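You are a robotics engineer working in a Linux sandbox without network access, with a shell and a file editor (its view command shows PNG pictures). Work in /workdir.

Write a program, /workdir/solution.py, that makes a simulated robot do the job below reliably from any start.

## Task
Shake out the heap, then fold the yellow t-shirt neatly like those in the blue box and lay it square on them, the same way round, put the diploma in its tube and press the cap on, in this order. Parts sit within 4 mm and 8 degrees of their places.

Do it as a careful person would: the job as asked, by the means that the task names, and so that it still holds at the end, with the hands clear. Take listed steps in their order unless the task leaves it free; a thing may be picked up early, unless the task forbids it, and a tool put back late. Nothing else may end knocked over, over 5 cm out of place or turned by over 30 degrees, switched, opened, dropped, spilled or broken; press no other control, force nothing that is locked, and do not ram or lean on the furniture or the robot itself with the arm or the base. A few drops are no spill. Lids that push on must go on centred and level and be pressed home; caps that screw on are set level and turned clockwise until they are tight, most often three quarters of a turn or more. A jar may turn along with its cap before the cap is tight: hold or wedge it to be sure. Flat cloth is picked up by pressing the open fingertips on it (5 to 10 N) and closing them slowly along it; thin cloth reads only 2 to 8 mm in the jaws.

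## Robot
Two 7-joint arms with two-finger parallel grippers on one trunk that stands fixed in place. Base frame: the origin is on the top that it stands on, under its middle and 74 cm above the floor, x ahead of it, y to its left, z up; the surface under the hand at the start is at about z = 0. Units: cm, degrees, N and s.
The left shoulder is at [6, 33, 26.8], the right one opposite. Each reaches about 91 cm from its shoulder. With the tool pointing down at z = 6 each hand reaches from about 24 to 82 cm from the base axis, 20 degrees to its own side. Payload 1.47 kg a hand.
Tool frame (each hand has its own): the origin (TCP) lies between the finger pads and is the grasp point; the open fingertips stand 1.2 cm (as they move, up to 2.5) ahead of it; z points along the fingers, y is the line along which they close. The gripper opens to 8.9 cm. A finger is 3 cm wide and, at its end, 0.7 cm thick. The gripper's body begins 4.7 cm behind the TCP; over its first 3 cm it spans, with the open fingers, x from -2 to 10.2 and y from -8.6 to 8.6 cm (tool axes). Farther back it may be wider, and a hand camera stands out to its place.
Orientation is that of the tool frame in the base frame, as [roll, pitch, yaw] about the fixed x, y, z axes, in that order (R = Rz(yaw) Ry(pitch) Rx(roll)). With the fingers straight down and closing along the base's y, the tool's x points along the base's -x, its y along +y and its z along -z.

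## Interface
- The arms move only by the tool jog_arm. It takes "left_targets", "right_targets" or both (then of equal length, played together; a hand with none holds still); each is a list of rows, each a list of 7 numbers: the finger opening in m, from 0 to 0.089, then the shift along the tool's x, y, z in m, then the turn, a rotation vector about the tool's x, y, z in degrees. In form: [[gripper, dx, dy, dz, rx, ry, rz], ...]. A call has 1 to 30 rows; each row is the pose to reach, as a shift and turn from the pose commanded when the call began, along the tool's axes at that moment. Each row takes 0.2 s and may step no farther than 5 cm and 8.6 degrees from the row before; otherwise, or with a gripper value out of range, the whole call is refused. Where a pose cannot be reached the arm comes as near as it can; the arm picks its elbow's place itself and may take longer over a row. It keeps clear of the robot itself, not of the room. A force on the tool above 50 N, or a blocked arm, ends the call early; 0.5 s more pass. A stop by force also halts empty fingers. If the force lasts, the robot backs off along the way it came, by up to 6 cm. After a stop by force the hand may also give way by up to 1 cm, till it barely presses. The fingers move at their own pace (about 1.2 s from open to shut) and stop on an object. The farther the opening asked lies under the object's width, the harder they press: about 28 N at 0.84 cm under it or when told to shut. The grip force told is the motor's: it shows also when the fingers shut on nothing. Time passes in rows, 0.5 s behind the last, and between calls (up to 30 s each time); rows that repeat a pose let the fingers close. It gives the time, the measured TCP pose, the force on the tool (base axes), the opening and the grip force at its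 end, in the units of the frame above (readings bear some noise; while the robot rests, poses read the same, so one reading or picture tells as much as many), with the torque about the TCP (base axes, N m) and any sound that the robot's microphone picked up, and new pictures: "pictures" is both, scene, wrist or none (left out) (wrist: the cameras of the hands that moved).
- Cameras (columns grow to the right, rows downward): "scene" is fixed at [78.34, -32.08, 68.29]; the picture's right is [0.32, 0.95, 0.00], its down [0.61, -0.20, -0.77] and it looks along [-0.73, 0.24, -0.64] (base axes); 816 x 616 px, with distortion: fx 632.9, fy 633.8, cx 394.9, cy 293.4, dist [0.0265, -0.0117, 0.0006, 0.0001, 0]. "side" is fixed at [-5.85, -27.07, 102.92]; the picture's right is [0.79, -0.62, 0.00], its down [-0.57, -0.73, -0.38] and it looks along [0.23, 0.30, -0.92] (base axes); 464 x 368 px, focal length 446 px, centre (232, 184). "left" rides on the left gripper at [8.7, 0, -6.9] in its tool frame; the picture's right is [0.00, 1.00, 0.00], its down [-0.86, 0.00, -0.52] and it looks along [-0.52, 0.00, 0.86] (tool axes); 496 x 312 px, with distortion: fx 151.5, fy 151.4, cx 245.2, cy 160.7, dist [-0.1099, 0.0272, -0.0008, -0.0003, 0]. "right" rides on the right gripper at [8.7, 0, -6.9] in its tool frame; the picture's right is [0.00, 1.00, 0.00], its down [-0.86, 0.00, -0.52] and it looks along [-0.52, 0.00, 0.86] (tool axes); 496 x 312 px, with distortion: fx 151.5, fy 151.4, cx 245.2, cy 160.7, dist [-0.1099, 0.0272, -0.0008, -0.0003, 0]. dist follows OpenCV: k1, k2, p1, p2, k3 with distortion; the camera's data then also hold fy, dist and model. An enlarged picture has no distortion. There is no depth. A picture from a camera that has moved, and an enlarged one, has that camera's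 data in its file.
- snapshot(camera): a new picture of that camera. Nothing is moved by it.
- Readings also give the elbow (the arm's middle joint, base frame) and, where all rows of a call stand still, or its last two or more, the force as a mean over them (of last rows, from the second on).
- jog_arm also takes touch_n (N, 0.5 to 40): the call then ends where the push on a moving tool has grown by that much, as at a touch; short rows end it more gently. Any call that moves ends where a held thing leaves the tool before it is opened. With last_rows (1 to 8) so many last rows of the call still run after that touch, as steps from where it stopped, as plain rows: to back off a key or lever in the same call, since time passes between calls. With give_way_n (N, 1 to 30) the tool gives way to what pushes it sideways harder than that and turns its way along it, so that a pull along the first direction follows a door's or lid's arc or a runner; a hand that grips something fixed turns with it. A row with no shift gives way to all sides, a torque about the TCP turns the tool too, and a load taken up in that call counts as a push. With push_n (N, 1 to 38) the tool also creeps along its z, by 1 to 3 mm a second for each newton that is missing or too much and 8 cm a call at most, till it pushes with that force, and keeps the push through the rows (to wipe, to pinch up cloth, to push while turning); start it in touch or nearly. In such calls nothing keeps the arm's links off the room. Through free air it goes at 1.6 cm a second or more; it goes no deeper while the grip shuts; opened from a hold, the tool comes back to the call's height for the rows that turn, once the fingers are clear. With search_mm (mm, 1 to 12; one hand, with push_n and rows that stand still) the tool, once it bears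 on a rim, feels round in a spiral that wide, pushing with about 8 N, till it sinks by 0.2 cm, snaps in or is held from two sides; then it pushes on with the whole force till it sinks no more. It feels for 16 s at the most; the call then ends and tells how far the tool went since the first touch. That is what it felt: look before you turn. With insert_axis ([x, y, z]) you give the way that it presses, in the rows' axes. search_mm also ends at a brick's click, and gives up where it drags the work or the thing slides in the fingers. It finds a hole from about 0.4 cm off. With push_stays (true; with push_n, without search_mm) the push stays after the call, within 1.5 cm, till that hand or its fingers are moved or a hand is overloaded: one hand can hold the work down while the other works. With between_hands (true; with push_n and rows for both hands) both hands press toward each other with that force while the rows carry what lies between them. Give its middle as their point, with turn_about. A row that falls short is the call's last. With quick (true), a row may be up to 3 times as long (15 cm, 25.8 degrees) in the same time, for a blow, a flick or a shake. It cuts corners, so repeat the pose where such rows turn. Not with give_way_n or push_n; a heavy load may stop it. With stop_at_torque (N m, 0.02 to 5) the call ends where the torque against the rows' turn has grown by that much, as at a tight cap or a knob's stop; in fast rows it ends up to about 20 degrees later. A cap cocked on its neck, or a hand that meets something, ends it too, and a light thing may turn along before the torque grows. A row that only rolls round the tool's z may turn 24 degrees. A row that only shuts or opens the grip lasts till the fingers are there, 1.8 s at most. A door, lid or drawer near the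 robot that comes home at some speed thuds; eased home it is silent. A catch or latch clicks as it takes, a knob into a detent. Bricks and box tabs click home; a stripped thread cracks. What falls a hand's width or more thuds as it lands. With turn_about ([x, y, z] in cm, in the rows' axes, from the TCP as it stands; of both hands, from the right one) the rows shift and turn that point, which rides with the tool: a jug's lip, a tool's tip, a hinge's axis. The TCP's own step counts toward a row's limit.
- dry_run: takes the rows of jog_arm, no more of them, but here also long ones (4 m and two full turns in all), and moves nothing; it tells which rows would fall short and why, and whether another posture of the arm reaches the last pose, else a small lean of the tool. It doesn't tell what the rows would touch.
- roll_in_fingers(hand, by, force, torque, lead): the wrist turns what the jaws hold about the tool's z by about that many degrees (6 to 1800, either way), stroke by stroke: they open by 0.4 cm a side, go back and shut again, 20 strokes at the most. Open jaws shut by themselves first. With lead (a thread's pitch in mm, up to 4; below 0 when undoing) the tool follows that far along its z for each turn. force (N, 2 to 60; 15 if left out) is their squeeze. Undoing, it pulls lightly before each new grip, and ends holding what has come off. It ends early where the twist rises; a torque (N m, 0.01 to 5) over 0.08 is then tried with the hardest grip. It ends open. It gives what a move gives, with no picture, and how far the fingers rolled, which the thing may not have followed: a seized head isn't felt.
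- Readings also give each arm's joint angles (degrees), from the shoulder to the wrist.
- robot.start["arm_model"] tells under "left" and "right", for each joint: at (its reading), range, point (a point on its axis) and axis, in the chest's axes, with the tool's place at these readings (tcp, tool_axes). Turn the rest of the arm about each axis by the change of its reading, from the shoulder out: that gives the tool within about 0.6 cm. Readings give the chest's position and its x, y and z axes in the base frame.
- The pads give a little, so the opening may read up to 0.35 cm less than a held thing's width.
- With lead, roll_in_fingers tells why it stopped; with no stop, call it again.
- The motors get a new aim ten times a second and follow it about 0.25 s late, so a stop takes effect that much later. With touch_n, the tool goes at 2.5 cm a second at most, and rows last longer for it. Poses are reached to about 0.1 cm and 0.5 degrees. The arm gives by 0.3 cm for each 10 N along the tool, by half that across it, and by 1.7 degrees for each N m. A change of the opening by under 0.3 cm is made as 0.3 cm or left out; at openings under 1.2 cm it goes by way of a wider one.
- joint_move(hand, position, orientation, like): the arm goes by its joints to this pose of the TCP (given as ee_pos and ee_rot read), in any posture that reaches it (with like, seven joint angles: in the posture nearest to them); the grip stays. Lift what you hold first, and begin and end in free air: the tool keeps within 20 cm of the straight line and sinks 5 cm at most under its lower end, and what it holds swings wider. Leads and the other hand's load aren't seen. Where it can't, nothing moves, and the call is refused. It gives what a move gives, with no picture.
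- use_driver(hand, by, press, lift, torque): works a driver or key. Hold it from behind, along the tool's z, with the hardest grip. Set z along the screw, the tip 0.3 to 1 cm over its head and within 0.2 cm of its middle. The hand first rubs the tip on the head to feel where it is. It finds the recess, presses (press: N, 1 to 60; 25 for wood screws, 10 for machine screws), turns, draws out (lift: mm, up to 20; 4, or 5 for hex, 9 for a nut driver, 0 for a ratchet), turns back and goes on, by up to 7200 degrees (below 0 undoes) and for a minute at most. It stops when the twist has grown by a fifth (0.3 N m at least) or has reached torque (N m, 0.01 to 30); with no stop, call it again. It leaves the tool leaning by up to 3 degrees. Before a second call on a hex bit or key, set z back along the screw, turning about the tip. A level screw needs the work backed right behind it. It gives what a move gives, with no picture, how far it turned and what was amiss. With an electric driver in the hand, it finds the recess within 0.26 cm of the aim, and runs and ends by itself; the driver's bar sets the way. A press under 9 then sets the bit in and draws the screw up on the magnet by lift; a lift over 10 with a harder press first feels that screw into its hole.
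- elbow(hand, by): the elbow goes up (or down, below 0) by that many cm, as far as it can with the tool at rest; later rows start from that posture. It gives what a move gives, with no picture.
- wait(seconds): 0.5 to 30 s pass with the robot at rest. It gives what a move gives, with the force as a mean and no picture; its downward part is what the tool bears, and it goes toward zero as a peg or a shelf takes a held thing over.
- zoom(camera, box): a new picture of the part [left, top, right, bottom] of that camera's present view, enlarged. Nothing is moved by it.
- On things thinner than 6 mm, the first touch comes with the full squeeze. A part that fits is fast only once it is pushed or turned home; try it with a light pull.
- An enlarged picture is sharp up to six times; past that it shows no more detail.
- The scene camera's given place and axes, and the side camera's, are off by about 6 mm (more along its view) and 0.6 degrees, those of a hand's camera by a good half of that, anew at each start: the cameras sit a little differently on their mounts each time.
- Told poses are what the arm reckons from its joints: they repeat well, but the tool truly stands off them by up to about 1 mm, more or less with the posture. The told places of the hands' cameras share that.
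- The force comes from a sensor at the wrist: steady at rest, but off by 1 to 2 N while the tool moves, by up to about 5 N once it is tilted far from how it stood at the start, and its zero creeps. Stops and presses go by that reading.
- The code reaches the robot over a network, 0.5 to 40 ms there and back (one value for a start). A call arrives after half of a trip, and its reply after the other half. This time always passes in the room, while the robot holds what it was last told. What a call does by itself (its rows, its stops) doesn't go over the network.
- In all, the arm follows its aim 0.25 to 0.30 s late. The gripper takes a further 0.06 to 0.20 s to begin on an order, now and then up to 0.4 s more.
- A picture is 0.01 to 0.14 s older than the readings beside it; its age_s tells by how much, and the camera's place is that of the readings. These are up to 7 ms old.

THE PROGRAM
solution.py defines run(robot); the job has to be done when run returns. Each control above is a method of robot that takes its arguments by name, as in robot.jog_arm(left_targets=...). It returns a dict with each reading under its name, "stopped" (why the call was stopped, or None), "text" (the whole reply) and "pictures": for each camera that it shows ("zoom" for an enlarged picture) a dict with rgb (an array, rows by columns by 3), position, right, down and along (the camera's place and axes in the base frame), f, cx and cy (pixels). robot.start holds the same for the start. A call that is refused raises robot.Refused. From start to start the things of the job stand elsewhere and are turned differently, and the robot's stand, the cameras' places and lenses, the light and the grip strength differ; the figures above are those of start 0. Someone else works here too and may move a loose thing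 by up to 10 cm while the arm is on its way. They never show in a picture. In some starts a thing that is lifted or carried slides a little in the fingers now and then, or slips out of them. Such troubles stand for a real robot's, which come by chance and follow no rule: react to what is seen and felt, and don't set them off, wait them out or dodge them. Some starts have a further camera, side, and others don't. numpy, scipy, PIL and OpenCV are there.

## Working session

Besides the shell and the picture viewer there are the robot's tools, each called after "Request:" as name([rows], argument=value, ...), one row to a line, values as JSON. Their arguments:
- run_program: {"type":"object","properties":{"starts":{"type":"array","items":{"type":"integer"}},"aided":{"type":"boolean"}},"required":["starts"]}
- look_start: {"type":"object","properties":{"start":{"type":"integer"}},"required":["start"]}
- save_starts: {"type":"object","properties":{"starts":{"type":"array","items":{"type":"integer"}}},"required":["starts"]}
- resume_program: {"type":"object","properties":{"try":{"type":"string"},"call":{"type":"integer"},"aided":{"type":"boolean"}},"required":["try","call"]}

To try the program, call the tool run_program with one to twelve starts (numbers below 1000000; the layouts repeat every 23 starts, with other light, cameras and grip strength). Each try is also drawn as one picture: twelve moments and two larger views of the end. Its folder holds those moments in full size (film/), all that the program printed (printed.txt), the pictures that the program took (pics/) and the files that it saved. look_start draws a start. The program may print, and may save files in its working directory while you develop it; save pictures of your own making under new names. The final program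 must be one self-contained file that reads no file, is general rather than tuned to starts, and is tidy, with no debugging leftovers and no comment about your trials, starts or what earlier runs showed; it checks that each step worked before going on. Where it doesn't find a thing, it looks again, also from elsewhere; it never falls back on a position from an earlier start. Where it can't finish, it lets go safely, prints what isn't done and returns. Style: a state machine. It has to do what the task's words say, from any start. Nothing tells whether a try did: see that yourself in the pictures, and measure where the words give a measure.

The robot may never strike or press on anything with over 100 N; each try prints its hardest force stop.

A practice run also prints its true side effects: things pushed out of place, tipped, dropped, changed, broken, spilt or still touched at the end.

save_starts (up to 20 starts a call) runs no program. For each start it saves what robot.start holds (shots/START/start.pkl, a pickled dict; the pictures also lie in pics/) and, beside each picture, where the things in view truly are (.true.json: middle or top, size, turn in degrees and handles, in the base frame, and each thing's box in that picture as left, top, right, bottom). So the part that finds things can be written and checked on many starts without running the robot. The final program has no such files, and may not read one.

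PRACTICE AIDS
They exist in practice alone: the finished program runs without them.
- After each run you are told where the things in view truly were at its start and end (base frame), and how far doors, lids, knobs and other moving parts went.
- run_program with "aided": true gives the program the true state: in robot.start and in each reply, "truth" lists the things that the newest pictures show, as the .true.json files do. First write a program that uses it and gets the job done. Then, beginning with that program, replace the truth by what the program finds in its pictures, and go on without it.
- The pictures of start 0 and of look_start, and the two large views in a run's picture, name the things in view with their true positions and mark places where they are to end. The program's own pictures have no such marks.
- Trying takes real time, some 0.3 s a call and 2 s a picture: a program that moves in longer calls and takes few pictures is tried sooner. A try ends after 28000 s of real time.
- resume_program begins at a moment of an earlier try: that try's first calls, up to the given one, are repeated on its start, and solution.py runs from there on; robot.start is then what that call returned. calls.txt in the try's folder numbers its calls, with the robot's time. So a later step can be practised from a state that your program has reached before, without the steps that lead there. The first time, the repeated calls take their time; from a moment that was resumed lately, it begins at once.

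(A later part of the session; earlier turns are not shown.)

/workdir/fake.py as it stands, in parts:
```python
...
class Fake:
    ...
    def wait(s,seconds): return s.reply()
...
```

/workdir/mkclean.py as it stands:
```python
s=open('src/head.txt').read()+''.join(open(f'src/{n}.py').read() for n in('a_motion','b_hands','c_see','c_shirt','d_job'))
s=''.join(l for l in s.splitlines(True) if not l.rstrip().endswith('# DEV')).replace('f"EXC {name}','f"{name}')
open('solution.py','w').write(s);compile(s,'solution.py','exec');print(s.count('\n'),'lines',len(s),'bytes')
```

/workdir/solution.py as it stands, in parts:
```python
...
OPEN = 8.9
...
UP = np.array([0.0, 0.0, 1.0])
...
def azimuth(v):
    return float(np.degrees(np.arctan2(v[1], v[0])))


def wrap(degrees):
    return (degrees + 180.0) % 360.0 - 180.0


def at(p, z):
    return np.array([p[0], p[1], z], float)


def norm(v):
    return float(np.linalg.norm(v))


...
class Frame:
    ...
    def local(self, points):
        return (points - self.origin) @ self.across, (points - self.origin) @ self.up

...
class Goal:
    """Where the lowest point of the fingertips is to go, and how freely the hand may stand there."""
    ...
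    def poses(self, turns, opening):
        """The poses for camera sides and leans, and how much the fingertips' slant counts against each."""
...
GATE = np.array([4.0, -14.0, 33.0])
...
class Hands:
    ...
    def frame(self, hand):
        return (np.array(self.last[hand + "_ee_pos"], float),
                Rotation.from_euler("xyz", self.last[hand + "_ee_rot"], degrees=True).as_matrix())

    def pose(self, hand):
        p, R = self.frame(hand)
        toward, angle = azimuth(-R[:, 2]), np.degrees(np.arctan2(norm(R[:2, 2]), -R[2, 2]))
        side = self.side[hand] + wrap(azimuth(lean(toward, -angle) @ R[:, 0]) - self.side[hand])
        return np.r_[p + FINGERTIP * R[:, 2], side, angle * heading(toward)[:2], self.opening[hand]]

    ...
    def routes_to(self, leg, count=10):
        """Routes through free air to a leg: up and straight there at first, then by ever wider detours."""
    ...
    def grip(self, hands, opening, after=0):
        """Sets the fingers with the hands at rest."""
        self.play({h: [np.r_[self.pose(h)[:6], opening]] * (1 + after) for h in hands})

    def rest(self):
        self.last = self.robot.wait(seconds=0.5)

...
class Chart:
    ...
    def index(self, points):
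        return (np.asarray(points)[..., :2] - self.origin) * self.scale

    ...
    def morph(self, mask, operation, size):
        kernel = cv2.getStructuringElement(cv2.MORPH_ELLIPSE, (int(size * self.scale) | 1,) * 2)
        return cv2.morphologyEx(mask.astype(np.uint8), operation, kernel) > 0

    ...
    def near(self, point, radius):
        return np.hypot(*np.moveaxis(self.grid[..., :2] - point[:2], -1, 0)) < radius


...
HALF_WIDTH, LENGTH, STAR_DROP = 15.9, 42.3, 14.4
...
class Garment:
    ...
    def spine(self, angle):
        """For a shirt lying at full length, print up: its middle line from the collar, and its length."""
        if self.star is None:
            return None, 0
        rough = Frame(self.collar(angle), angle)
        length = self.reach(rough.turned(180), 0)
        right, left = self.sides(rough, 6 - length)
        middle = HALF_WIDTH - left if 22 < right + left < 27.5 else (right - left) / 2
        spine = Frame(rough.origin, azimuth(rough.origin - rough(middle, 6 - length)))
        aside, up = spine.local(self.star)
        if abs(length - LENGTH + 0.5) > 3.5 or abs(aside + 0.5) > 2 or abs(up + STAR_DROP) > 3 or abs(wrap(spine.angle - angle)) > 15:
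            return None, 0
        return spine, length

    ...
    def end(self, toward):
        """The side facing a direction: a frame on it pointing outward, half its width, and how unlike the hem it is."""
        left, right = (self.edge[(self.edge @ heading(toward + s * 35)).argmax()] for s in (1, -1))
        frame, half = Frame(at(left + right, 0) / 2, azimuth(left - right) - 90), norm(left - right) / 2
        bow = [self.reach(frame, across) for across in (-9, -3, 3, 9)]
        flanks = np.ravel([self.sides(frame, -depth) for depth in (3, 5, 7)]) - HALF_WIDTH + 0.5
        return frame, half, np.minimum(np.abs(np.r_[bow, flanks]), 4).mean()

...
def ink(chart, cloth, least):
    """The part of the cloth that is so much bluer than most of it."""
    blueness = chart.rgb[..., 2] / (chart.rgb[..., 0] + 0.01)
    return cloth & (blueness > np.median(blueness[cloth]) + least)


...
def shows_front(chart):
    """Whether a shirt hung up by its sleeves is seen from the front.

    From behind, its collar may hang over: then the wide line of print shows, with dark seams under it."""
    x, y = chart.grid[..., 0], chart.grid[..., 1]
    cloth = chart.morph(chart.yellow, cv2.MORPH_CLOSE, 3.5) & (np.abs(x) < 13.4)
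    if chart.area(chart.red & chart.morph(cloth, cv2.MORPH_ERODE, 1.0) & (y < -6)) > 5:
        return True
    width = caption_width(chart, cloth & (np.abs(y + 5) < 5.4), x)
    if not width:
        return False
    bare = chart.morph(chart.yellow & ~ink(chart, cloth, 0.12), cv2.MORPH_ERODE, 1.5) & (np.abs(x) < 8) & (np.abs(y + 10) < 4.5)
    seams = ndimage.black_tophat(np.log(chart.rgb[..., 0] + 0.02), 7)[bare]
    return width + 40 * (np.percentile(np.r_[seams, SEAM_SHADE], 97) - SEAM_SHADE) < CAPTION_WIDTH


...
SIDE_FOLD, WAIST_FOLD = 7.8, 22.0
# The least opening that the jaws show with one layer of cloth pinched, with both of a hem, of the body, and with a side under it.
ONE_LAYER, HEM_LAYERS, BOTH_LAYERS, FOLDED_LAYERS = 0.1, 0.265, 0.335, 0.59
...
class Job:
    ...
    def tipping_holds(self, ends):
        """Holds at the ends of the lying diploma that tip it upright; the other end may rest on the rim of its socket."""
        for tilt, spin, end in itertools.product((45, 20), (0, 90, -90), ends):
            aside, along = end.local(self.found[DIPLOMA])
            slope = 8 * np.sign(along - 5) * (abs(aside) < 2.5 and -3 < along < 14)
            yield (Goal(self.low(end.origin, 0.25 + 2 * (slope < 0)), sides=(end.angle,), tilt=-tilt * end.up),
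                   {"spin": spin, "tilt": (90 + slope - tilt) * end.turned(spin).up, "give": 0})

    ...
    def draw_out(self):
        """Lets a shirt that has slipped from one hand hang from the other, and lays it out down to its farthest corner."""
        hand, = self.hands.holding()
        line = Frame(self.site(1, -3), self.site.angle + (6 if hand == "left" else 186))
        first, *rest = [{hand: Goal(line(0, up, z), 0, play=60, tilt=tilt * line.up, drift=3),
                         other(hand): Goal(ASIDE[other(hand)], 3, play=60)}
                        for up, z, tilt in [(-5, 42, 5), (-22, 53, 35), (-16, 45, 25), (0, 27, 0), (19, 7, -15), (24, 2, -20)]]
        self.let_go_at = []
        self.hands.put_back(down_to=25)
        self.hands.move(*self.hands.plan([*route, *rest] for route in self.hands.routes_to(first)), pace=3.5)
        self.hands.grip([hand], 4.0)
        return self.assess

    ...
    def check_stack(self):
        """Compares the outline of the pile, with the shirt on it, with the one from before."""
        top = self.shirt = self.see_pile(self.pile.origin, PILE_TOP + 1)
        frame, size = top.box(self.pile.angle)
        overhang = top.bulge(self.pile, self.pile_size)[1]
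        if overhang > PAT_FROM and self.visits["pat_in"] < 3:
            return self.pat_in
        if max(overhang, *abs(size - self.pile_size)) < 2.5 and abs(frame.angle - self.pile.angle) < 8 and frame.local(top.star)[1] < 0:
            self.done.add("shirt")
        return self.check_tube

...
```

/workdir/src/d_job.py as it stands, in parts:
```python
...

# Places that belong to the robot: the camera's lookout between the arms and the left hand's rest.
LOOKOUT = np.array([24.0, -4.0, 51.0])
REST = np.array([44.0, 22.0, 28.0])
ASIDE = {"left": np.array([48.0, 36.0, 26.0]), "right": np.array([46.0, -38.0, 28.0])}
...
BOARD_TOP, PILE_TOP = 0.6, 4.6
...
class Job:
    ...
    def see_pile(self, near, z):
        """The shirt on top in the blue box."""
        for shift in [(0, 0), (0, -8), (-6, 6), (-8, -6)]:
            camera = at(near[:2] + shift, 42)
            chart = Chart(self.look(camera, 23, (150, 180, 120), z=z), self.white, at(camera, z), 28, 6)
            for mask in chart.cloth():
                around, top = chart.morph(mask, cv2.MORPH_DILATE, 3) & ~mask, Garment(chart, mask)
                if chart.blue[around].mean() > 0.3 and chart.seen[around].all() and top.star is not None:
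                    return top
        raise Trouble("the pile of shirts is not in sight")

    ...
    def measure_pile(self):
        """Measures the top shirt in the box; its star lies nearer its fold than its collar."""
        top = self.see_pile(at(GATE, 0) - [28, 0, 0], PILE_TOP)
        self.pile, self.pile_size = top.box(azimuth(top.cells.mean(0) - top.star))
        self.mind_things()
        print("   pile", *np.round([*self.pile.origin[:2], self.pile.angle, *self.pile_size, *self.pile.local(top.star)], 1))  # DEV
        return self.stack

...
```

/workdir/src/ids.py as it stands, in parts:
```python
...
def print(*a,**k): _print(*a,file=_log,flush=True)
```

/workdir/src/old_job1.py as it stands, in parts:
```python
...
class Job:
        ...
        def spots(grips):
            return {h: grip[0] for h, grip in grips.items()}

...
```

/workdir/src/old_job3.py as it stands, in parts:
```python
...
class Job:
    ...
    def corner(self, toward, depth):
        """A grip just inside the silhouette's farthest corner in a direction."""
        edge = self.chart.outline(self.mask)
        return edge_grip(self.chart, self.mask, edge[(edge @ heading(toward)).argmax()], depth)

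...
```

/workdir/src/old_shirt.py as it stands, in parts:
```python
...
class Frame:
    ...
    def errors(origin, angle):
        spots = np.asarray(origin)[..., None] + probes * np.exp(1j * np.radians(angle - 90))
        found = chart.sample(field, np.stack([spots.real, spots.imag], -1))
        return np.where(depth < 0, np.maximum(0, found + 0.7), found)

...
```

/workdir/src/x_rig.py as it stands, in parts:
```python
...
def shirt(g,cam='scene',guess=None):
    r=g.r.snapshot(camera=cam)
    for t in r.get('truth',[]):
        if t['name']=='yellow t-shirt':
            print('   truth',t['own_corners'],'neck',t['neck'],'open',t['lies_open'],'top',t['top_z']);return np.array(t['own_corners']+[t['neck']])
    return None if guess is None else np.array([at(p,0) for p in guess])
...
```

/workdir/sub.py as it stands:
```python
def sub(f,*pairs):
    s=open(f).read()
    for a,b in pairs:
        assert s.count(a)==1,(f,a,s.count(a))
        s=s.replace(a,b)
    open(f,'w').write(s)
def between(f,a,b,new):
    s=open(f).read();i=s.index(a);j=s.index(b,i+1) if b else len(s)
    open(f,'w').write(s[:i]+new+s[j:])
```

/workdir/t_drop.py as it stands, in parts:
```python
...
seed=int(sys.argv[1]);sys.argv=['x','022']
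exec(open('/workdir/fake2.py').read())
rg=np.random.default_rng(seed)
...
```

```bash
cd /workdir && cp -r src /tmp/src_before_wrap && cat > /tmp/wrap.py <<'EOF'
import re
def br(f, marker, indent=None):
    """Break the unique line holding marker at '⏎'."""
    p=f'/workdir/src/{f}.py'; s=open(p).read()
    a,b=marker.split('⏎')
    old=a+' '+b if (a+' '+b) in s else a+b
    assert s.count(old)==1,(f,marker,s.count(old))
    i=s.index(old)+len(a)
    if indent is None:
        # align with the innermost open bracket
        depth=0;j=i
        while True:
            j-=1;c=s[j]
            if c in ')]}':depth+=1
            elif c in '([{':
                if depth==0:break
                depth-=1
        indent=j-s.rfind('\n',0,j)
    s=s.replace(old,a+'\n'+' '*indent+b)
    open(p,'w').write(s)
H='b_hands';C='c_shirt';D='d_job'
br(H,'norm(d[4:6])) / angle)⏎for d in changes')
br(H,'twist = -arm.mirror * np.degrees(branch.q[6]) - wrap(⏎azimuth(goal.tip - arm.base)',12)
br(H,'wrap(twist + side - before[3]) - twist⏎for side in goal.sides')
br(H,'b.way[-1].pose[6]))]⏎for b in branches')
br(H,'(False, branch.q, goal.poise * sag),⏎(True, raised')
br(H,'now[h], slant = goal.poses(⏎np.broadcast_to',20)
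br(H,'2 * np.maximum(0, 1.8 - margins),⏎*costs')
br(H,'slopes @ errors[0])⏎for damping')
br(H,'for h, point in points.items()}⏎for points, new in zip')
br(H,'max(5, self.opening[h]),⏎play=20, drift=3,')
br(H,'dice.random() < 0.5 else (),⏎play=60')
br(H,'for h, pose in row.items()}⏎for row in rows[::2]')
br(C,'up, 0).max(1) + np.interp(⏎np.abs(spots)',16)
br(C,'30 + 5 * doubt), end.angle)⏎for end')
br(C,'frame.angle, 3.4)⏎for across')
br(D,'(20, 60, -20)), self.white,⏎at(place, 1.5)')
br(D,'+ shift, 24)⏎for shift')
br(D,'for route in self.hands.routes_to(⏎{"right": Goal(above + rise * UP, OPEN, (side,)',38)
br(D,'np.r_[0.7 * UP, 0, 0, 0, 0]⏎for share')
br(D,'16), 0, play=40)⏎for h, grip')
br(D,'spin=spin / 2, play=40),⏎*later')
br(D,'+ rise * UP,⏎opening=opening')
br(D,'[3:]], 0)}⏎for place in places')
br(D,'goals = [Goal(grip.tip, steady=True),⏎Goal(at')
br(D,'for goal in goals)]⏎for route')
br(D,'-grip.spot @ site.up)⏎for grips in shirt.far_grips')
br(D,'(4.8, hang - 2.5, 0.95),⏎(-0.5')
br(D,'(-16, 45, 25),⏎(0, 27, 0)')
br(D,'self.hem_toward, inset),⏎key=lambda')
br(D,'(21, 40.5, 20),⏎(14, 35')
br(D,'in spots.items()}⏎for back, z, tilt in path')
br(D,'hang / 2 + 0.8, 50),⏎(4, 4.8',12)
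br(D,'(edge.angle, edge.angle + 180),⏎play=10')
br(D,'below), end.angle)⏎for end in')
import sys;sys.path.insert(0,'/workdir')
def rep(f,old,new):
    p=f'/workdir/src/{f}.py'; s=open(p).read(); assert s.count(old)==1,(old,s.count(old)); open(p,'w').write(s.replace(old,new))
rep(C,'if abs(length - LENGTH + 0.5) > 3.5 or abs(aside + 0.5) > 2 or abs(up + STAR_DROP) > 3 or abs(wrap(spine.angle - angle)) > 15:',
 'if (abs(length - LENGTH + 0.5) > 3.5 or abs(aside + 0.5) > 2 or abs(up + STAR_DROP) > 3\n                or abs(wrap(spine.angle - angle)) > 15):')
rep(C,'bare = chart.morph(chart.yellow & ~ink(chart, cloth, 0.12), cv2.MORPH_ERODE, 1.5) & (np.abs(x) < 8) & (np.abs(y + 10) < 4.5)',
 'bare = (chart.morph(chart.yellow & ~ink(chart, cloth, 0.12), cv2.MORPH_ERODE, 1.5)\n            & (np.abs(x) < 8) & (np.abs(y + 10) < 4.5))')
rep(D,'if max(overhang, *abs(size - self.pile_size)) < 2.5 and abs(frame.angle - self.pile.angle) < 8 and frame.local(top.star)[1] < 0:',
 'if (max(overhang, *abs(size - self.pile_size)) < 2.5 and abs(frame.angle - self.pile.angle) < 8\n                and frame.local(top.star)[1] < 0):')
rep(D,'# The least opening that the jaws show with one layer of cloth pinched, with both of a hem, of the body, and with a side under it.',
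 '# The least opening that the jaws show on pinched cloth: one layer, both of a hem, both of the body, a folded strip.')
rep(D,'"""Holds at the ends of the lying diploma that tip it upright; the other end may rest on the rim of its socket."""',
 '"""Holds at the ends of the lying diploma that tip it upright; the other end may rest on its socket\'s rim."""')
rep(D,'"""Lets a shirt that has slipped from one hand hang from the other, and lays it out down to its farthest corner."""',
 '"""Lets a shirt that has slipped from one hand hang from the other, and lays it out at full length."""')
EOF
python /tmp/wrap.py && python mkclean.py && awk 'length>120 {print NR": "length": "$0}' solution.py
cat > /tmp/asteq.py <<'EOF'
import ast,sys
def load(p):
    t=ast.parse(open(p).read())
    for n in ast.walk(t):
        if isinstance(n,(ast.FunctionDef,ast.ClassDef,ast.Module)) and n.body and isinstance(n.body[0],ast.Expr) and isinstance(getattr(n.body[0],'value',None),ast.Constant):
            n.body[0].value.value=''
    return ast.dump(t)
print('same tree' if load(sys.argv[1])==load(sys.argv[2]) else 'DIFFERENT')
EOF
python /tmp/asteq.py solution.py src/final_025.txt; diff src/final_025.txt solution.py | grep '^>' 
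```

```text
1599 lines 84262 bytes
same tree
>     return 1 + int(max(max((norm(d[:3]) + 0.045 * norm(d[4:6])) / shift, (abs(d[3]) + norm(d[4:6])) / angle)
>                        for d in changes))
>         twist = -arm.mirror * np.degrees(branch.q[6]) - wrap(
>             azimuth(goal.tip - arm.base) - azimuth(before[:3] - arm.base))
>         sides = [before[3] + wrap(twist + side - before[3]) - twist
>                  for side in goal.sides] or [branch.way[-1].side + goal.spin]
>             return [[replace(b, way=b.way + b.way[-1:], balls=arm.balls(b.q[None], b.way[-1].pose[6]))]
>                     for b in branches]
>             for lift, q, extra in [(False, branch.q, goal.poise * sag),
>                                    (True, raised, 2.0)][:1 + (goal.poise * sag > 1.2)]:
>                 now[h], slant = goal.poses(
>                     np.broadcast_to(first[..., 3:6], turns.shape) if goal.steady else turns, point.pose[6])
>         return poses, np.hstack([np.maximum(0, 2.8 - margins) + 2 * np.maximum(0, 1.8 - margins),
>                                  *costs]), margins.min(1)
>             steps = [np.linalg.solve(slopes @ slopes.T + damping * unit, slopes @ errors[0])
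>                      for damping in 4.0 ** np.arange(7)]
>         return [{h: replace(point, pose=new[h][best]) for h, point in points.items()}
>                 for points, new in zip(way, poses)], room[best]
>             rise = {h: Goal(at(tip + inward * (tip[0] > -6) * (MIDDLE - tip), 13), max(5, self.opening[h]),
>                             play=20, drift=3,
>                 via[h] = Goal(at(place, max(place[2], 21)), sides=goal.sides if dice.random() < 0.5 else (),
>                               play=60, drift=6)
>             self.follow([{h: Waypoint(np.r_[pose[:6], self.opening[h]], 0) for h, pose in row.items()}
>                          for row in rows[::2][::-1]], 3)
>             top = np.where(np.abs(across - middle - spots[:, None]) < 0.2, up, 0).max(1) + np.interp(
>                 np.abs(spots), *NECKLINE)
>         if (abs(length - LENGTH + 0.5) > 3.5 or abs(aside + 0.5) > 2 or abs(up + STAR_DROP) > 3
>                 or abs(wrap(spine.angle - angle)) > 15):
>         return min((misfit + doubt * (abs(wrap(end.angle - expected)) > 30 + 5 * doubt), end.angle)
>                    for end, _, misfit in ends)
>         return [Grip(frame(across, self.reach(frame, across) - 1.1), frame.angle, 3.4)
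>                 for across in (inset - half, half - inset)]
>     bare = (chart.morph(chart.yellow & ~ink(chart, cloth, 0.12), cv2.MORPH_ERODE, 1.5)
>             & (np.abs(x) < 8) & (np.abs(y + 10) < 4.5))
> # The least opening that the jaws show on pinched cloth: one layer, both of a hem, both of the body, a folded strip.
>             return find_lying_diploma(Chart(self.look(at(place, 42), reach, (20, 60, -20)), self.white,
>                                             at(place, 1.5), reach, 8))
>         rough = next(filter(None, (seen_from(self.found[TUBE][:2] + shift, 24)
>                                    for shift in [(0, -10), (-18, -8), (0, 14)])), None)
>                                   for route in self.hands.routes_to(
>                                       {"right": Goal(above + rise * UP, OPEN, (side,), give=0)}, 2))
>             self.hands.play({h: [pose * np.r_[[1] * 6, share] + np.r_[0.7 * UP, 0, 0, 0, 0]
>                                  for share in (0, 0, 1, 1, 1)]
>             return [{h: Goal(at(grip.spot + 0.25 * (site(6, -2) - middle), 16), 0, play=40)
>                      for h, grip in grips.items()},
>                     pair(site(6, -3, height), site.angle, half, spin=spin / 2, play=40),
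>                     *later(heading(site.angle - spin - 90))]
>         return [{h: replace(goal, tip=goal.tip + far * heading(outward[h]) + rise * UP,
>                             opening=opening, spin=0, drift=1)
>         return self.hands.move(*({"right": Waypoint(np.r_[place, self.hands.pose("right")[3:]], 0)}
>                                  for place in places), **options)
>         """Holds at the ends of the lying diploma that tip it upright; the other end may rest on its socket's rim."""
>             goals = [Goal(grip.tip, steady=True),
>                      Goal(at(grip.tip, place[2]), thing.width - thing.squeeze, steady=True),
>             return ([*route, *({"right": goal} for goal in goals)]
>                     for route in self.hands.routes_to({"right": above}, 4))
>             pairs = [sorted(grips, key=lambda grip: -grip.spot @ site.up)
>                      for grips in shirt.far_grips(self.let_go_at)[:4]]
>         path = [(5.5, hang + 10, 0.98), (7, hang + 4, 0.96), (4.8, hang - 2.5, 0.95),
>                 (-0.5, hang - 8, 0.92), (-8.5, hang - 19, 0.82)]
>         """Lets a shirt that has slipped from one hand hang from the other, and lays it out at full length."""
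>                         for up, z, tilt in [(-5, 42, 5), (-22, 53, 35), (-16, 45, 25),
>                                             (0, 27, 0), (19, 7, -15), (24, 2, -20)]]
>         pairs = [sorted(shirt.end_grips(self.hem_toward, inset),
>                         key=lambda grip: -grip.spot @ heading(site.angle - off))
>             path = [(0, 45, 0), (8, 46, 0), (22.5, 45, 20), (21, 40.5, 20),
>                     (14, 35, 20), (0, 22, 15), (-13, 7, 0), (-19, 1, 0)]
>                          tilt=tilt * heading(outward), drift=0.7) for h, (across, up) in spots.items()}
>                 for back, z, tilt in path]
>             (hang + drag, hang + 3, 57), (hang + drag, hang, 54), (hang / 2 + 0.7 * drag, hang / 2 + 0.8, 50),
>             (4, 4.8, 47), (0, 1.3, 44)]]
>         if (max(overhang, *abs(size - self.pile_size)) < 2.5 and abs(frame.angle - self.pile.angle) < 8
>                 and frame.local(top.star)[1] < 0):
>         above = {"right": Goal(edge(0, overhang + 2.6, PILE_TOP + 7), 4.0, (edge.angle, edge.angle + 180),
>                                play=10, give=15)}
>             holds = self.tipping_holds([Frame(end(0, length / 2 - below), end.angle)
>                                         for end in (lying, lying.turned(180))])
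```

```bash
cd /workdir && python - <<'EOF'
from sub import *
p='src/d_job.py'; s=open(p).read()
for old,new in [("# Places that belong to the robot: the camera's lookout between the arms and the left hand's rest.\nLOOKOUT = np.array([24.0, -4.0, 51.0])\n",
 "# Places that belong to the robot: the camera's lookouts between the arms and behind them, and where the hands wait.\nLOOKOUT = np.array([24.0, -4.0, 51.0])\nREAR_LOOKOUT = np.array([-24.0, GATE[1], 42.0])\n"),
 ("self.see_pile(at(GATE, 0) - [28, 0, 0], PILE_TOP)","self.see_pile(REAR_LOOKOUT, PILE_TOP)"),
 ("camera = at(near[:2] + shift, 42)","camera = at(near[:2] + shift, REAR_LOOKOUT[2])")]:
    assert s.count(old)==1,old
    s=s.replace(old,new)
open(p,'w').write(s)
EOF
python mkclean.py && awk 'length>120' solution.py | wc -l; python -m pyflakes solution.py 2>&1 | head; OMP_NUM_THREADS=1 timeout 500 python fake2.py 022 48 49; cp solution.py src/final_026.txt
```

```text
1600 lines 84329 bytes
0
python3.13: No module named pyflakes
--- 48
--- 49
```

Request:
run_program(starts=[81,82,83,84,85,86,87,88,89,90,91,92])

```text
start 81: the program ran to its end; ended at 356 s after 145 calls; force stops 0; side effects: none; picture: runs/026_start81/film.png
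truly, at the start (base frame, cm): yellow t-shirt middle [17.2, -12.8, 3.2], its own corners (two of the hem, then the upper outer ends) [[25.1, -12.4, 0.2], [17.9, -13.3, 0.1], [12.2, -3.0, 0.1], [22.7, -20.5, 0.1]], the middle of its top edge [8.8, -10.6, 0.5], 20% lying open; rolled diploma middle [41.0, -18.4, 8.0], turned 0.0 degrees; gold tube cap middle [41.0, -26.9, 1.6], turned 0.0 degrees; blue diploma tube middle [41.0, -9.9, 8.5], turned 0.0 degrees; diploma board middle [41.0, -17.9, 2.3], turned 0.0 degrees
truly, at the end (base frame, cm): yellow t-shirt middle [-26.9, -19.3, 6.0], its own corners (two of the hem, then the upper outer ends) [[-27.6, -10.1, 4.7], [-16.5, -17.7, 6.1], [-26.2, -12.9, 5.0], [-26.2, -16.2, 5.5]], the middle of its top edge [-26.2, -6.4, 4.7], 29% lying open; rolled diploma middle [41.2, -9.9, 8.4], turned 0.0 degrees; gold tube cap middle [41.2, -9.8, 16.1], turned 1.0 degrees; blue diploma tube middle [41.2, -9.8, 8.5], turned 0.0 degrees; tea towel middle [34.2, 29.1, 2.5], its own corners [[36.4, 26.7, 0.2], [31.9, 42.9, 0.0], [39.6, 35.0, 0.9], [38.9, 14.9, 0.1]], 17% lying open; diploma board middle [41.1, -17.8, 2.3], turned 0.0 degrees
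Not done: the t-shirt is not folded neatly on the pile

start 82: the program ran to its end; ended at 271 s after 125 calls; force stops 0; side effects: none; picture: runs/026_start82/film.png
truly, at the start (base frame, cm): yellow t-shirt middle [17.2, -12.8, 3.2], its own corners (two of the hem, then the upper outer ends) [[25.1, -12.4, 0.2], [17.9, -13.3, 0.1], [12.2, -3.0, 0.1], [22.7, -20.5, 0.1]], the middle of its top edge [8.8, -10.6, 0.5], 20% lying open; rolled diploma middle [41.0, -18.4, 8.0], turned 0.0 degrees; gold tube cap middle [41.0, -26.9, 1.6], turned 0.0 degrees; blue diploma tube middle [41.0, -9.9, 8.5], turned 0.0 degrees; diploma board middle [41.0, -17.9, 2.3], turned 0.0 degrees
truly, at the end (base frame, cm): yellow t-shirt middle [-25.5, -16.5, 6.6], its own corners (two of the hem, then the upper outer ends) [[-27.7, -9.0, 5.4], [-20.7, -6.8, 6.4], [-30.6, -13.6, 6.1], [-23.5, -12.2, 6.3]], the middle of its top edge [-28.5, -7.1, 5.4], 23% lying open; rolled diploma middle [41.0, -9.9, 8.4], turned 2.0 degrees; gold tube cap middle [41.1, -9.9, 16.1], turned 2.0 degrees; blue diploma tube middle [41.1, -9.9, 8.5], turned 2.0 degrees; tea towel middle [34.2, 29.2, 2.6], its own corners [[36.4, 26.7, 0.2], [31.9, 42.9, 0.0], [39.7, 35.0, 1.2], [38.9, 14.9, 0.1]], 17% lying open; diploma board middle [41.0, -17.9, 2.3], turned 0.0 degrees

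start 83: the program ran to its end; ended at 265 s after 133 calls; force stops 0; side effects: none; picture: runs/026_start83/film.png
truly, at the start (base frame, cm): yellow t-shirt middle [17.2, -12.8, 3.2], its own corners (two of the hem, then the upper outer ends) [[25.1, -12.4, 0.2], [17.9, -13.3, 0.1], [12.2, -3.0, 0.1], [22.7, -20.5, 0.1]], the middle of its top edge [8.8, -10.6, 0.5], 20% lying open; rolled diploma middle [41.0, -18.4, 8.0], turned 0.0 degrees; gold tube cap middle [41.0, -26.9, 1.6], turned 0.0 degrees; blue diploma tube middle [41.0, -9.9, 8.5], turned 0.0 degrees; diploma board middle [41.0, -17.9, 2.3], turned 0.0 degrees
truly, at the end (base frame, cm): yellow t-shirt middle [-26.8, -21.1, 6.3], its own corners (two of the hem, then the upper outer ends) [[-30.6, -11.4, 5.9], [-24.5, -11.4, 5.6], [-29.3, -15.7, 5.2], [-25.6, -17.3, 6.5]], the middle of its top edge [-27.1, -10.6, 5.3], 25% lying open; rolled diploma middle [41.4, -10.1, 8.4], turned 4.0 degrees; gold tube cap middle [41.1, -9.9, 16.1], turned 13.0 degrees; blue diploma tube middle [41.1, -9.9, 8.5], turned 4.0 degrees; diploma board middle [41.0, -17.9, 2.3], turned 0.0 degrees; tea towel middle [34.2, 29.2, 2.5], its own corners [[36.4, 26.7, 0.2], [31.9, 42.9, 0.0], [39.6, 35.0, 1.0], [39.0, 15.1, 0.1]], 17% lying open

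start 84: the program ran to its end; ended at 306 s after 131 calls; force stops 0; side effects: none; picture: runs/026_start84/film.png
truly, at the start (base frame, cm): yellow t-shirt middle [17.8, -11.0, 3.2], its own corners (two of the hem, then the upper outer ends) [[9.9, -11.5, 0.2], [17.1, -10.6, 0.1], [22.7, -20.8, 0.1], [12.3, -3.3, 0.1]], the middle of its top edge [26.2, -13.2, 0.5], 20% lying open; rolled diploma middle [41.0, -18.4, 8.0], turned 0.0 degrees; gold tube cap middle [41.0, -26.9, 1.6], turned 0.0 degrees; blue diploma tube middle [41.0, -9.9, 8.5], turned 0.0 degrees; diploma board middle [41.0, -17.9, 2.3], turned 0.0 degrees
truly, at the end (base frame, cm): yellow t-shirt middle [-22.3, -16.2, 6.3], its own corners (two of the hem, then the upper outer ends) [[-29.2, -7.6, 5.5], [-20.7, -8.7, 7.7], [-25.4, -12.0, 6.0], [-21.2, -13.1, 6.6]], the middle of its top edge [-26.6, -6.5, 5.3], 25% lying open; rolled diploma middle [41.0, -10.0, 8.4], turned 2.0 degrees; gold tube cap middle [41.0, -9.9, 16.1], turned 1.0 degrees; blue diploma tube middle [41.0, -9.9, 8.5], turned 1.0 degrees; diploma board middle [41.0, -17.9, 2.3], turned 0.0 degrees; tea towel middle [34.2, 29.2, 2.5], its own corners [[36.4, 26.7, 0.2], [31.9, 42.9, 0.0], [39.7, 34.9, 0.9], [39.0, 15.1, 0.1]], 17% lying open

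start 85: the program ran to its end; ended at 299 s after 132 calls; force stops 0; side effects: none; picture: runs/026_start85/film.png
truly, at the start (base frame, cm): yellow t-shirt middle [17.2, -12.8, 3.2], its own corners (two of the hem, then the upper outer ends) [[25.1, -12.4, 0.2], [17.9, -13.3, 0.1], [12.2, -3.0, 0.1], [22.7, -20.5, 0.1]], the middle of its top edge [8.8, -10.6, 0.5], 20% lying open; rolled diploma middle [41.0, -18.4, 8.0], turned 0.0 degrees; gold tube cap middle [41.0, -26.9, 1.6], turned 0.0 degrees; blue diploma tube middle [41.0, -9.9, 8.5], turned 0.0 degrees; diploma board middle [41.0, -17.9, 2.3], turned 0.0 degrees
truly, at the end (base frame, cm): yellow t-shirt middle [-24.9, -18.7, 6.1], its own corners (two of the hem, then the upper outer ends) [[-27.5, -8.3, 5.4], [-21.7, -10.7, 6.7], [-25.6, -13.9, 6.0], [-19.2, -16.1, 7.5]], the middle of its top edge [-23.1, -7.8, 4.7], 26% lying open; rolled diploma middle [41.1, -10.1, 8.4], turned 1.0 degrees; gold tube cap middle [41.1, -9.9, 16.1], turned 1.0 degrees; blue diploma tube middle [41.1, -9.9, 8.5], turned 1.0 degrees; tea towel middle [34.2, 29.2, 2.5], its own corners [[36.4, 26.7, 0.2], [31.9, 42.9, 0.0], [39.7, 35.0, 1.1], [39.0, 15.2, 0.1]], 17% lying open; diploma board middle [41.0, -17.9, 2.3], turned 0.0 degrees

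start 86: the program ran to its end; ended at 765 s after 430 calls; force stops 0; side effects: none; picture: runs/026_start86/film.png
truly, at the start (base frame, cm): yellow t-shirt middle [17.8, -11.0, 3.2], its own corners (two of the hem, then the upper outer ends) [[9.9, -11.5, 0.2], [17.1, -10.6, 0.1], [22.7, -20.8, 0.1], [12.3, -3.3, 0.1]], the middle of its top edge [26.2, -13.2, 0.5], 20% lying open; rolled diploma middle [41.0, -18.4, 8.0], turned 0.0 degrees; gold tube cap middle [41.0, -26.9, 1.6], turned 0.0 degrees; blue diploma tube middle [41.0, -9.9, 8.5], turned 0.0 degrees; diploma board middle [41.0, -17.9, 2.3], turned 0.0 degrees
truly, at the end (base frame, cm): yellow t-shirt middle [-26.2, -21.8, 6.2], its own corners (two of the hem, then the upper outer ends) [[-29.9, -11.5, 5.4], [-23.0, -14.9, 5.1], [-28.4, -16.7, 5.2], [-27.7, -17.3, 6.3]], the middle of its top edge [-25.1, -10.8, 4.7], 26% lying open; rolled diploma middle [40.9, -9.9, 8.4], turned 0.0 degrees; gold tube cap middle [46.2, -25.4, 1.6], turned -128.0 degrees; blue diploma tube middle [41.0, -9.9, 8.5], turned 0.0 degrees; tea towel middle [34.2, 29.2, 2.5], its own corners [[36.4, 26.7, 0.2], [31.9, 42.9, 0.0], [39.6, 35.0, 0.7], [38.9, 15.0, 0.1]], 17% lying open; diploma board middle [41.0, -17.9, 2.3], turned 0.0 degrees
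put_cap_on: stopped in row 13 (right hand): the held thing left the tool; the commanded pose is now the measured one
put_cap_on: the cap cannot be made out
put_cap_on: the cap cannot be made out
put_cap_on: the cap cannot be made out
put_cap_on: the cap cannot be made out
put_cap_on: the cap cannot be made out
Not done: the cap is not pressed on

start 87: the program ran to its end; ended at 338 s after 131 calls; force stops 0; side effects: none; picture: runs/026_start87/film.png
truly, at the start (base frame, cm): yellow t-shirt middle [17.8, -11.0, 3.2], its own corners (two of the hem, then the upper outer ends) [[9.9, -11.5, 0.2], [17.1, -10.6, 0.1], [22.7, -20.8, 0.1], [12.3, -3.3, 0.1]], the middle of its top edge [26.2, -13.2, 0.5], 20% lying open; rolled diploma middle [41.0, -18.4, 8.0], turned 0.0 degrees; gold tube cap middle [41.0, -26.9, 1.6], turned 0.0 degrees; blue diploma tube middle [41.0, -9.9, 8.5], turned 0.0 degrees; diploma board middle [41.0, -17.9, 2.3], turned 0.0 degrees
truly, at the end (base frame, cm): yellow t-shirt middle [-23.2, -19.5, 6.5], its own corners (two of the hem, then the upper outer ends) [[-26.9, -11.1, 5.7], [-20.9, -12.5, 4.7], [-26.2, -15.8, 6.3], [-21.9, -16.7, 7.2]], the middle of its top edge [-22.2, -8.2, 4.7], 25% lying open; rolled diploma middle [41.1, -9.8, 8.4], turned 2.0 degrees; gold tube cap middle [41.1, -9.9, 16.1], turned 2.0 degrees; blue diploma tube middle [41.1, -9.9, 8.5], turned 2.0 degrees; diploma board middle [41.0, -17.9, 2.3], turned 0.0 degrees; tea towel middle [34.2, 29.2, 2.6], its own corners [[36.4, 26.7, 0.2], [31.9, 42.9, 0.0], [39.6, 35.0, 1.0], [39.0, 15.1, 0.1]], 17% lying open

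start 88: the program ran to its end; ended at 276 s after 125 calls; force stops 0; side effects: none; picture: runs/026_start88/film.png
truly, at the start (base frame, cm): yellow t-shirt middle [17.2, -12.8, 3.2], its own corners (two of the hem, then the upper outer ends) [[25.1, -12.4, 0.2], [17.9, -13.3, 0.1], [12.2, -3.0, 0.1], [22.7, -20.5, 0.1]], the middle of its top edge [8.8, -10.6, 0.5], 20% lying open; rolled diploma middle [41.0, -18.4, 8.0], turned 0.0 degrees; gold tube cap middle [41.0, -26.9, 1.6], turned 0.0 degrees; blue diploma tube middle [41.0, -9.9, 8.5], turned 0.0 degrees; diploma board middle [41.0, -17.9, 2.3], turned 0.0 degrees
truly, at the end (base frame, cm): yellow t-shirt middle [-25.5, -15.6, 6.2], its own corners (two of the hem, then the upper outer ends) [[-27.1, -6.8, 5.5], [-20.2, -7.6, 5.3], [-27.9, -10.3, 6.3], [-25.4, -12.2, 6.2]], the middle of its top edge [-24.4, -4.9, 4.7], 25% lying open; rolled diploma middle [41.0, -10.0, 8.4], turned 21.0 degrees; gold tube cap middle [41.1, -9.9, 16.1], turned 2.0 degrees; blue diploma tube middle [41.1, -9.9, 8.5], turned 1.0 degrees; tea towel middle [34.2, 29.2, 2.5], its own corners [[36.4, 26.7, 0.2], [31.9, 42.9, 0.0], [39.7, 35.0, 1.1], [38.9, 15.0, 0.1]], 17% lying open; diploma board middle [41.0, -17.9, 2.3], turned 0.0 degrees

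start 89: the program ran to its end; ended at 290 s after 137 calls; force stops 0; side effects: none; picture: runs/026_start89/film.png
truly, at the start (base frame, cm): yellow t-shirt middle [17.2, -12.8, 3.2], its own corners (two of the hem, then the upper outer ends) [[25.1, -12.4, 0.2], [17.9, -13.3, 0.1], [12.2, -3.0, 0.1], [22.7, -20.5, 0.1]], the middle of its top edge [8.8, -10.6, 0.5], 20% lying open; rolled diploma middle [41.0, -18.4, 8.0], turned 0.0 degrees; gold tube cap middle [41.0, -26.9, 1.6], turned 0.0 degrees; blue diploma tube middle [41.0, -9.9, 8.5], turned 0.0 degrees; diploma board middle [41.0, -17.9, 2.3], turned 0.0 degrees
truly, at the end (base frame, cm): yellow t-shirt middle [-26.5, -21.2, 6.0], its own corners (two of the hem, then the upper outer ends) [[-28.0, -11.3, 5.6], [-21.6, -11.9, 5.7], [-28.8, -15.1, 6.4], [-20.7, -18.9, 6.6]], the middle of its top edge [-25.9, -11.0, 5.7], 26% lying open; rolled diploma middle [41.1, -9.9, 8.4], turned 1.0 degrees; gold tube cap middle [41.1, -9.9, 16.1], turned 1.0 degrees; blue diploma tube middle [41.1, -9.9, 8.5], turned 1.0 degrees; diploma board middle [41.0, -17.9, 2.3], turned 0.0 degrees; tea towel middle [34.2, 29.2, 2.5], its own corners [[36.4, 26.7, 0.2], [31.9, 42.9, 0.0], [39.7, 34.9, 1.0], [39.0, 15.1, 0.1]], 17% lying open

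start 90: the program ran to its end; ended at 391 s after 155 calls; force stops 0; side effects: none; picture: runs/026_start90/film.png
truly, at the start (base frame, cm): yellow t-shirt middle [17.2, -12.8, 3.2], its own corners (two of the hem, then the upper outer ends) [[25.1, -12.4, 0.2], [17.9, -13.3, 0.1], [12.2, -3.0, 0.1], [22.7, -20.5, 0.1]], the middle of its top edge [8.8, -10.6, 0.5], 20% lying open; rolled diploma middle [41.0, -18.4, 8.0], turned 0.0 degrees; gold tube cap middle [41.0, -26.9, 1.6], turned 0.0 degrees; blue diploma tube middle [41.0, -9.9, 8.5], turned 0.0 degrees; diploma board middle [41.0, -17.9, 2.3], turned 0.0 degrees; tea towel middle [34.2, 29.2, 2.6], its own corners [[36.4, 26.7, 0.2], [31.9, 42.9, 0.0], [39.6, 35.1, 1.2], [39.0, 15.2, 0.1]], 17% lying open
truly, at the end (base frame, cm): yellow t-shirt middle [-24.9, -19.3, 6.2], its own corners (two of the hem, then the upper outer ends) [[-28.8, -11.8, 5.0], [-20.7, -10.1, 6.1], [-29.2, -14.8, 6.5], [-25.3, -14.8, 6.3]], the middle of its top edge [-27.8, -8.9, 4.7], 25% lying open; rolled diploma middle [41.2, -9.9, 8.4], turned 3.0 degrees; gold tube cap middle [41.1, -9.9, 16.1], turned 2.0 degrees; blue diploma tube middle [41.1, -9.9, 8.5], turned 2.0 degrees; diploma board middle [41.0, -17.9, 2.3], turned 0.0 degrees; tea towel middle [34.2, 29.1, 2.5], its own corners [[36.4, 26.7, 0.2], [31.9, 42.9, 0.0], [39.6, 34.9, 0.6], [38.9, 15.0, 0.1]], 17% lying open

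start 91: the program ran to its end; ended at 262 s after 125 calls; force stops 0; side effects: none; picture: runs/026_start91/film.png
truly, at the start (base frame, cm): yellow t-shirt middle [17.2, -12.8, 3.2], its own corners (two of the hem, then the upper outer ends) [[25.1, -12.4, 0.2], [17.9, -13.3, 0.1], [12.2, -3.0, 0.1], [22.7, -20.5, 0.1]], the middle of its top edge [8.8, -10.6, 0.5], 20% lying open; rolled diploma middle [41.0, -18.4, 8.0], turned 0.0 degrees; gold tube cap middle [41.0, -26.9, 1.6], turned 0.0 degrees; blue diploma tube middle [41.0, -9.9, 8.5], turned 0.0 degrees; diploma board middle [41.0, -17.9, 2.3], turned 0.0 degrees
truly, at the end (base frame, cm): yellow t-shirt middle [-24.4, -17.8, 6.3], its own corners (two of the hem, then the upper outer ends) [[-27.4, -10.9, 6.3], [-21.3, -8.4, 5.6], [-25.8, -14.2, 6.5], [-21.6, -13.7, 5.8]], the middle of its top edge [-26.7, -8.1, 4.7], 24% lying open; rolled diploma middle [41.1, -9.9, 8.4], turned 2.0 degrees; gold tube cap middle [41.1, -9.9, 16.1], turned 2.0 degrees; blue diploma tube middle [41.1, -9.9, 8.5], turned 2.0 degrees; diploma board middle [41.0, -17.9, 2.3], turned 0.0 degrees; tea towel middle [34.2, 29.2, 2.5], its own corners [[36.4, 26.7, 0.2], [31.9, 42.9, 0.0], [39.7, 34.9, 1.0], [38.9, 15.1, 0.1]], 17% lying open

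start 92: the program ran to its end; ended at 320 s after 126 calls; force stops 0; side effects: none; picture: runs/026_start92/film.png
truly, at the start (base frame, cm): yellow t-shirt middle [17.8, -11.0, 3.2], its own corners (two of the hem, then the upper outer ends) [[9.9, -11.5, 0.2], [17.1, -10.6, 0.1], [22.7, -20.8, 0.1], [12.3, -3.3, 0.1]], the middle of its top edge [26.2, -13.2, 0.5], 20% lying open; rolled diploma middle [41.0, -18.4, 8.0], turned 0.0 degrees; gold tube cap middle [41.0, -26.9, 1.6], turned 0.0 degrees; blue diploma tube middle [41.0, -9.9, 8.5], turned 0.0 degrees; diploma board middle [41.0, -17.9, 2.3], turned 0.0 degrees
truly, at the end (base frame, cm): yellow t-shirt middle [-23.1, -11.2, 6.2], its own corners (two of the hem, then the upper outer ends) [[-29.7, -3.7, 5.4], [-23.0, -0.8, 5.6], [-27.3, -5.8, 5.8], [-21.9, -6.4, 6.7]], the middle of its top edge [-29.1, -2.4, 4.8], 26% lying open; rolled diploma middle [41.0, -10.1, 8.4], turned 1.0 degrees; gold tube cap middle [41.0, -9.9, 16.1], turned 1.0 degrees; blue diploma tube middle [41.0, -9.9, 8.5], turned 1.0 degrees; tea towel middle [34.2, 29.1, 2.5], its own corners [[36.4, 26.7, 0.2], [31.9, 42.9, 0.0], [39.7, 34.9, 1.0], [39.0, 15.1, 0.1]], 17% lying open; diploma board middle [41.0, -17.9, 2.3], turned 0.0 degrees
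```

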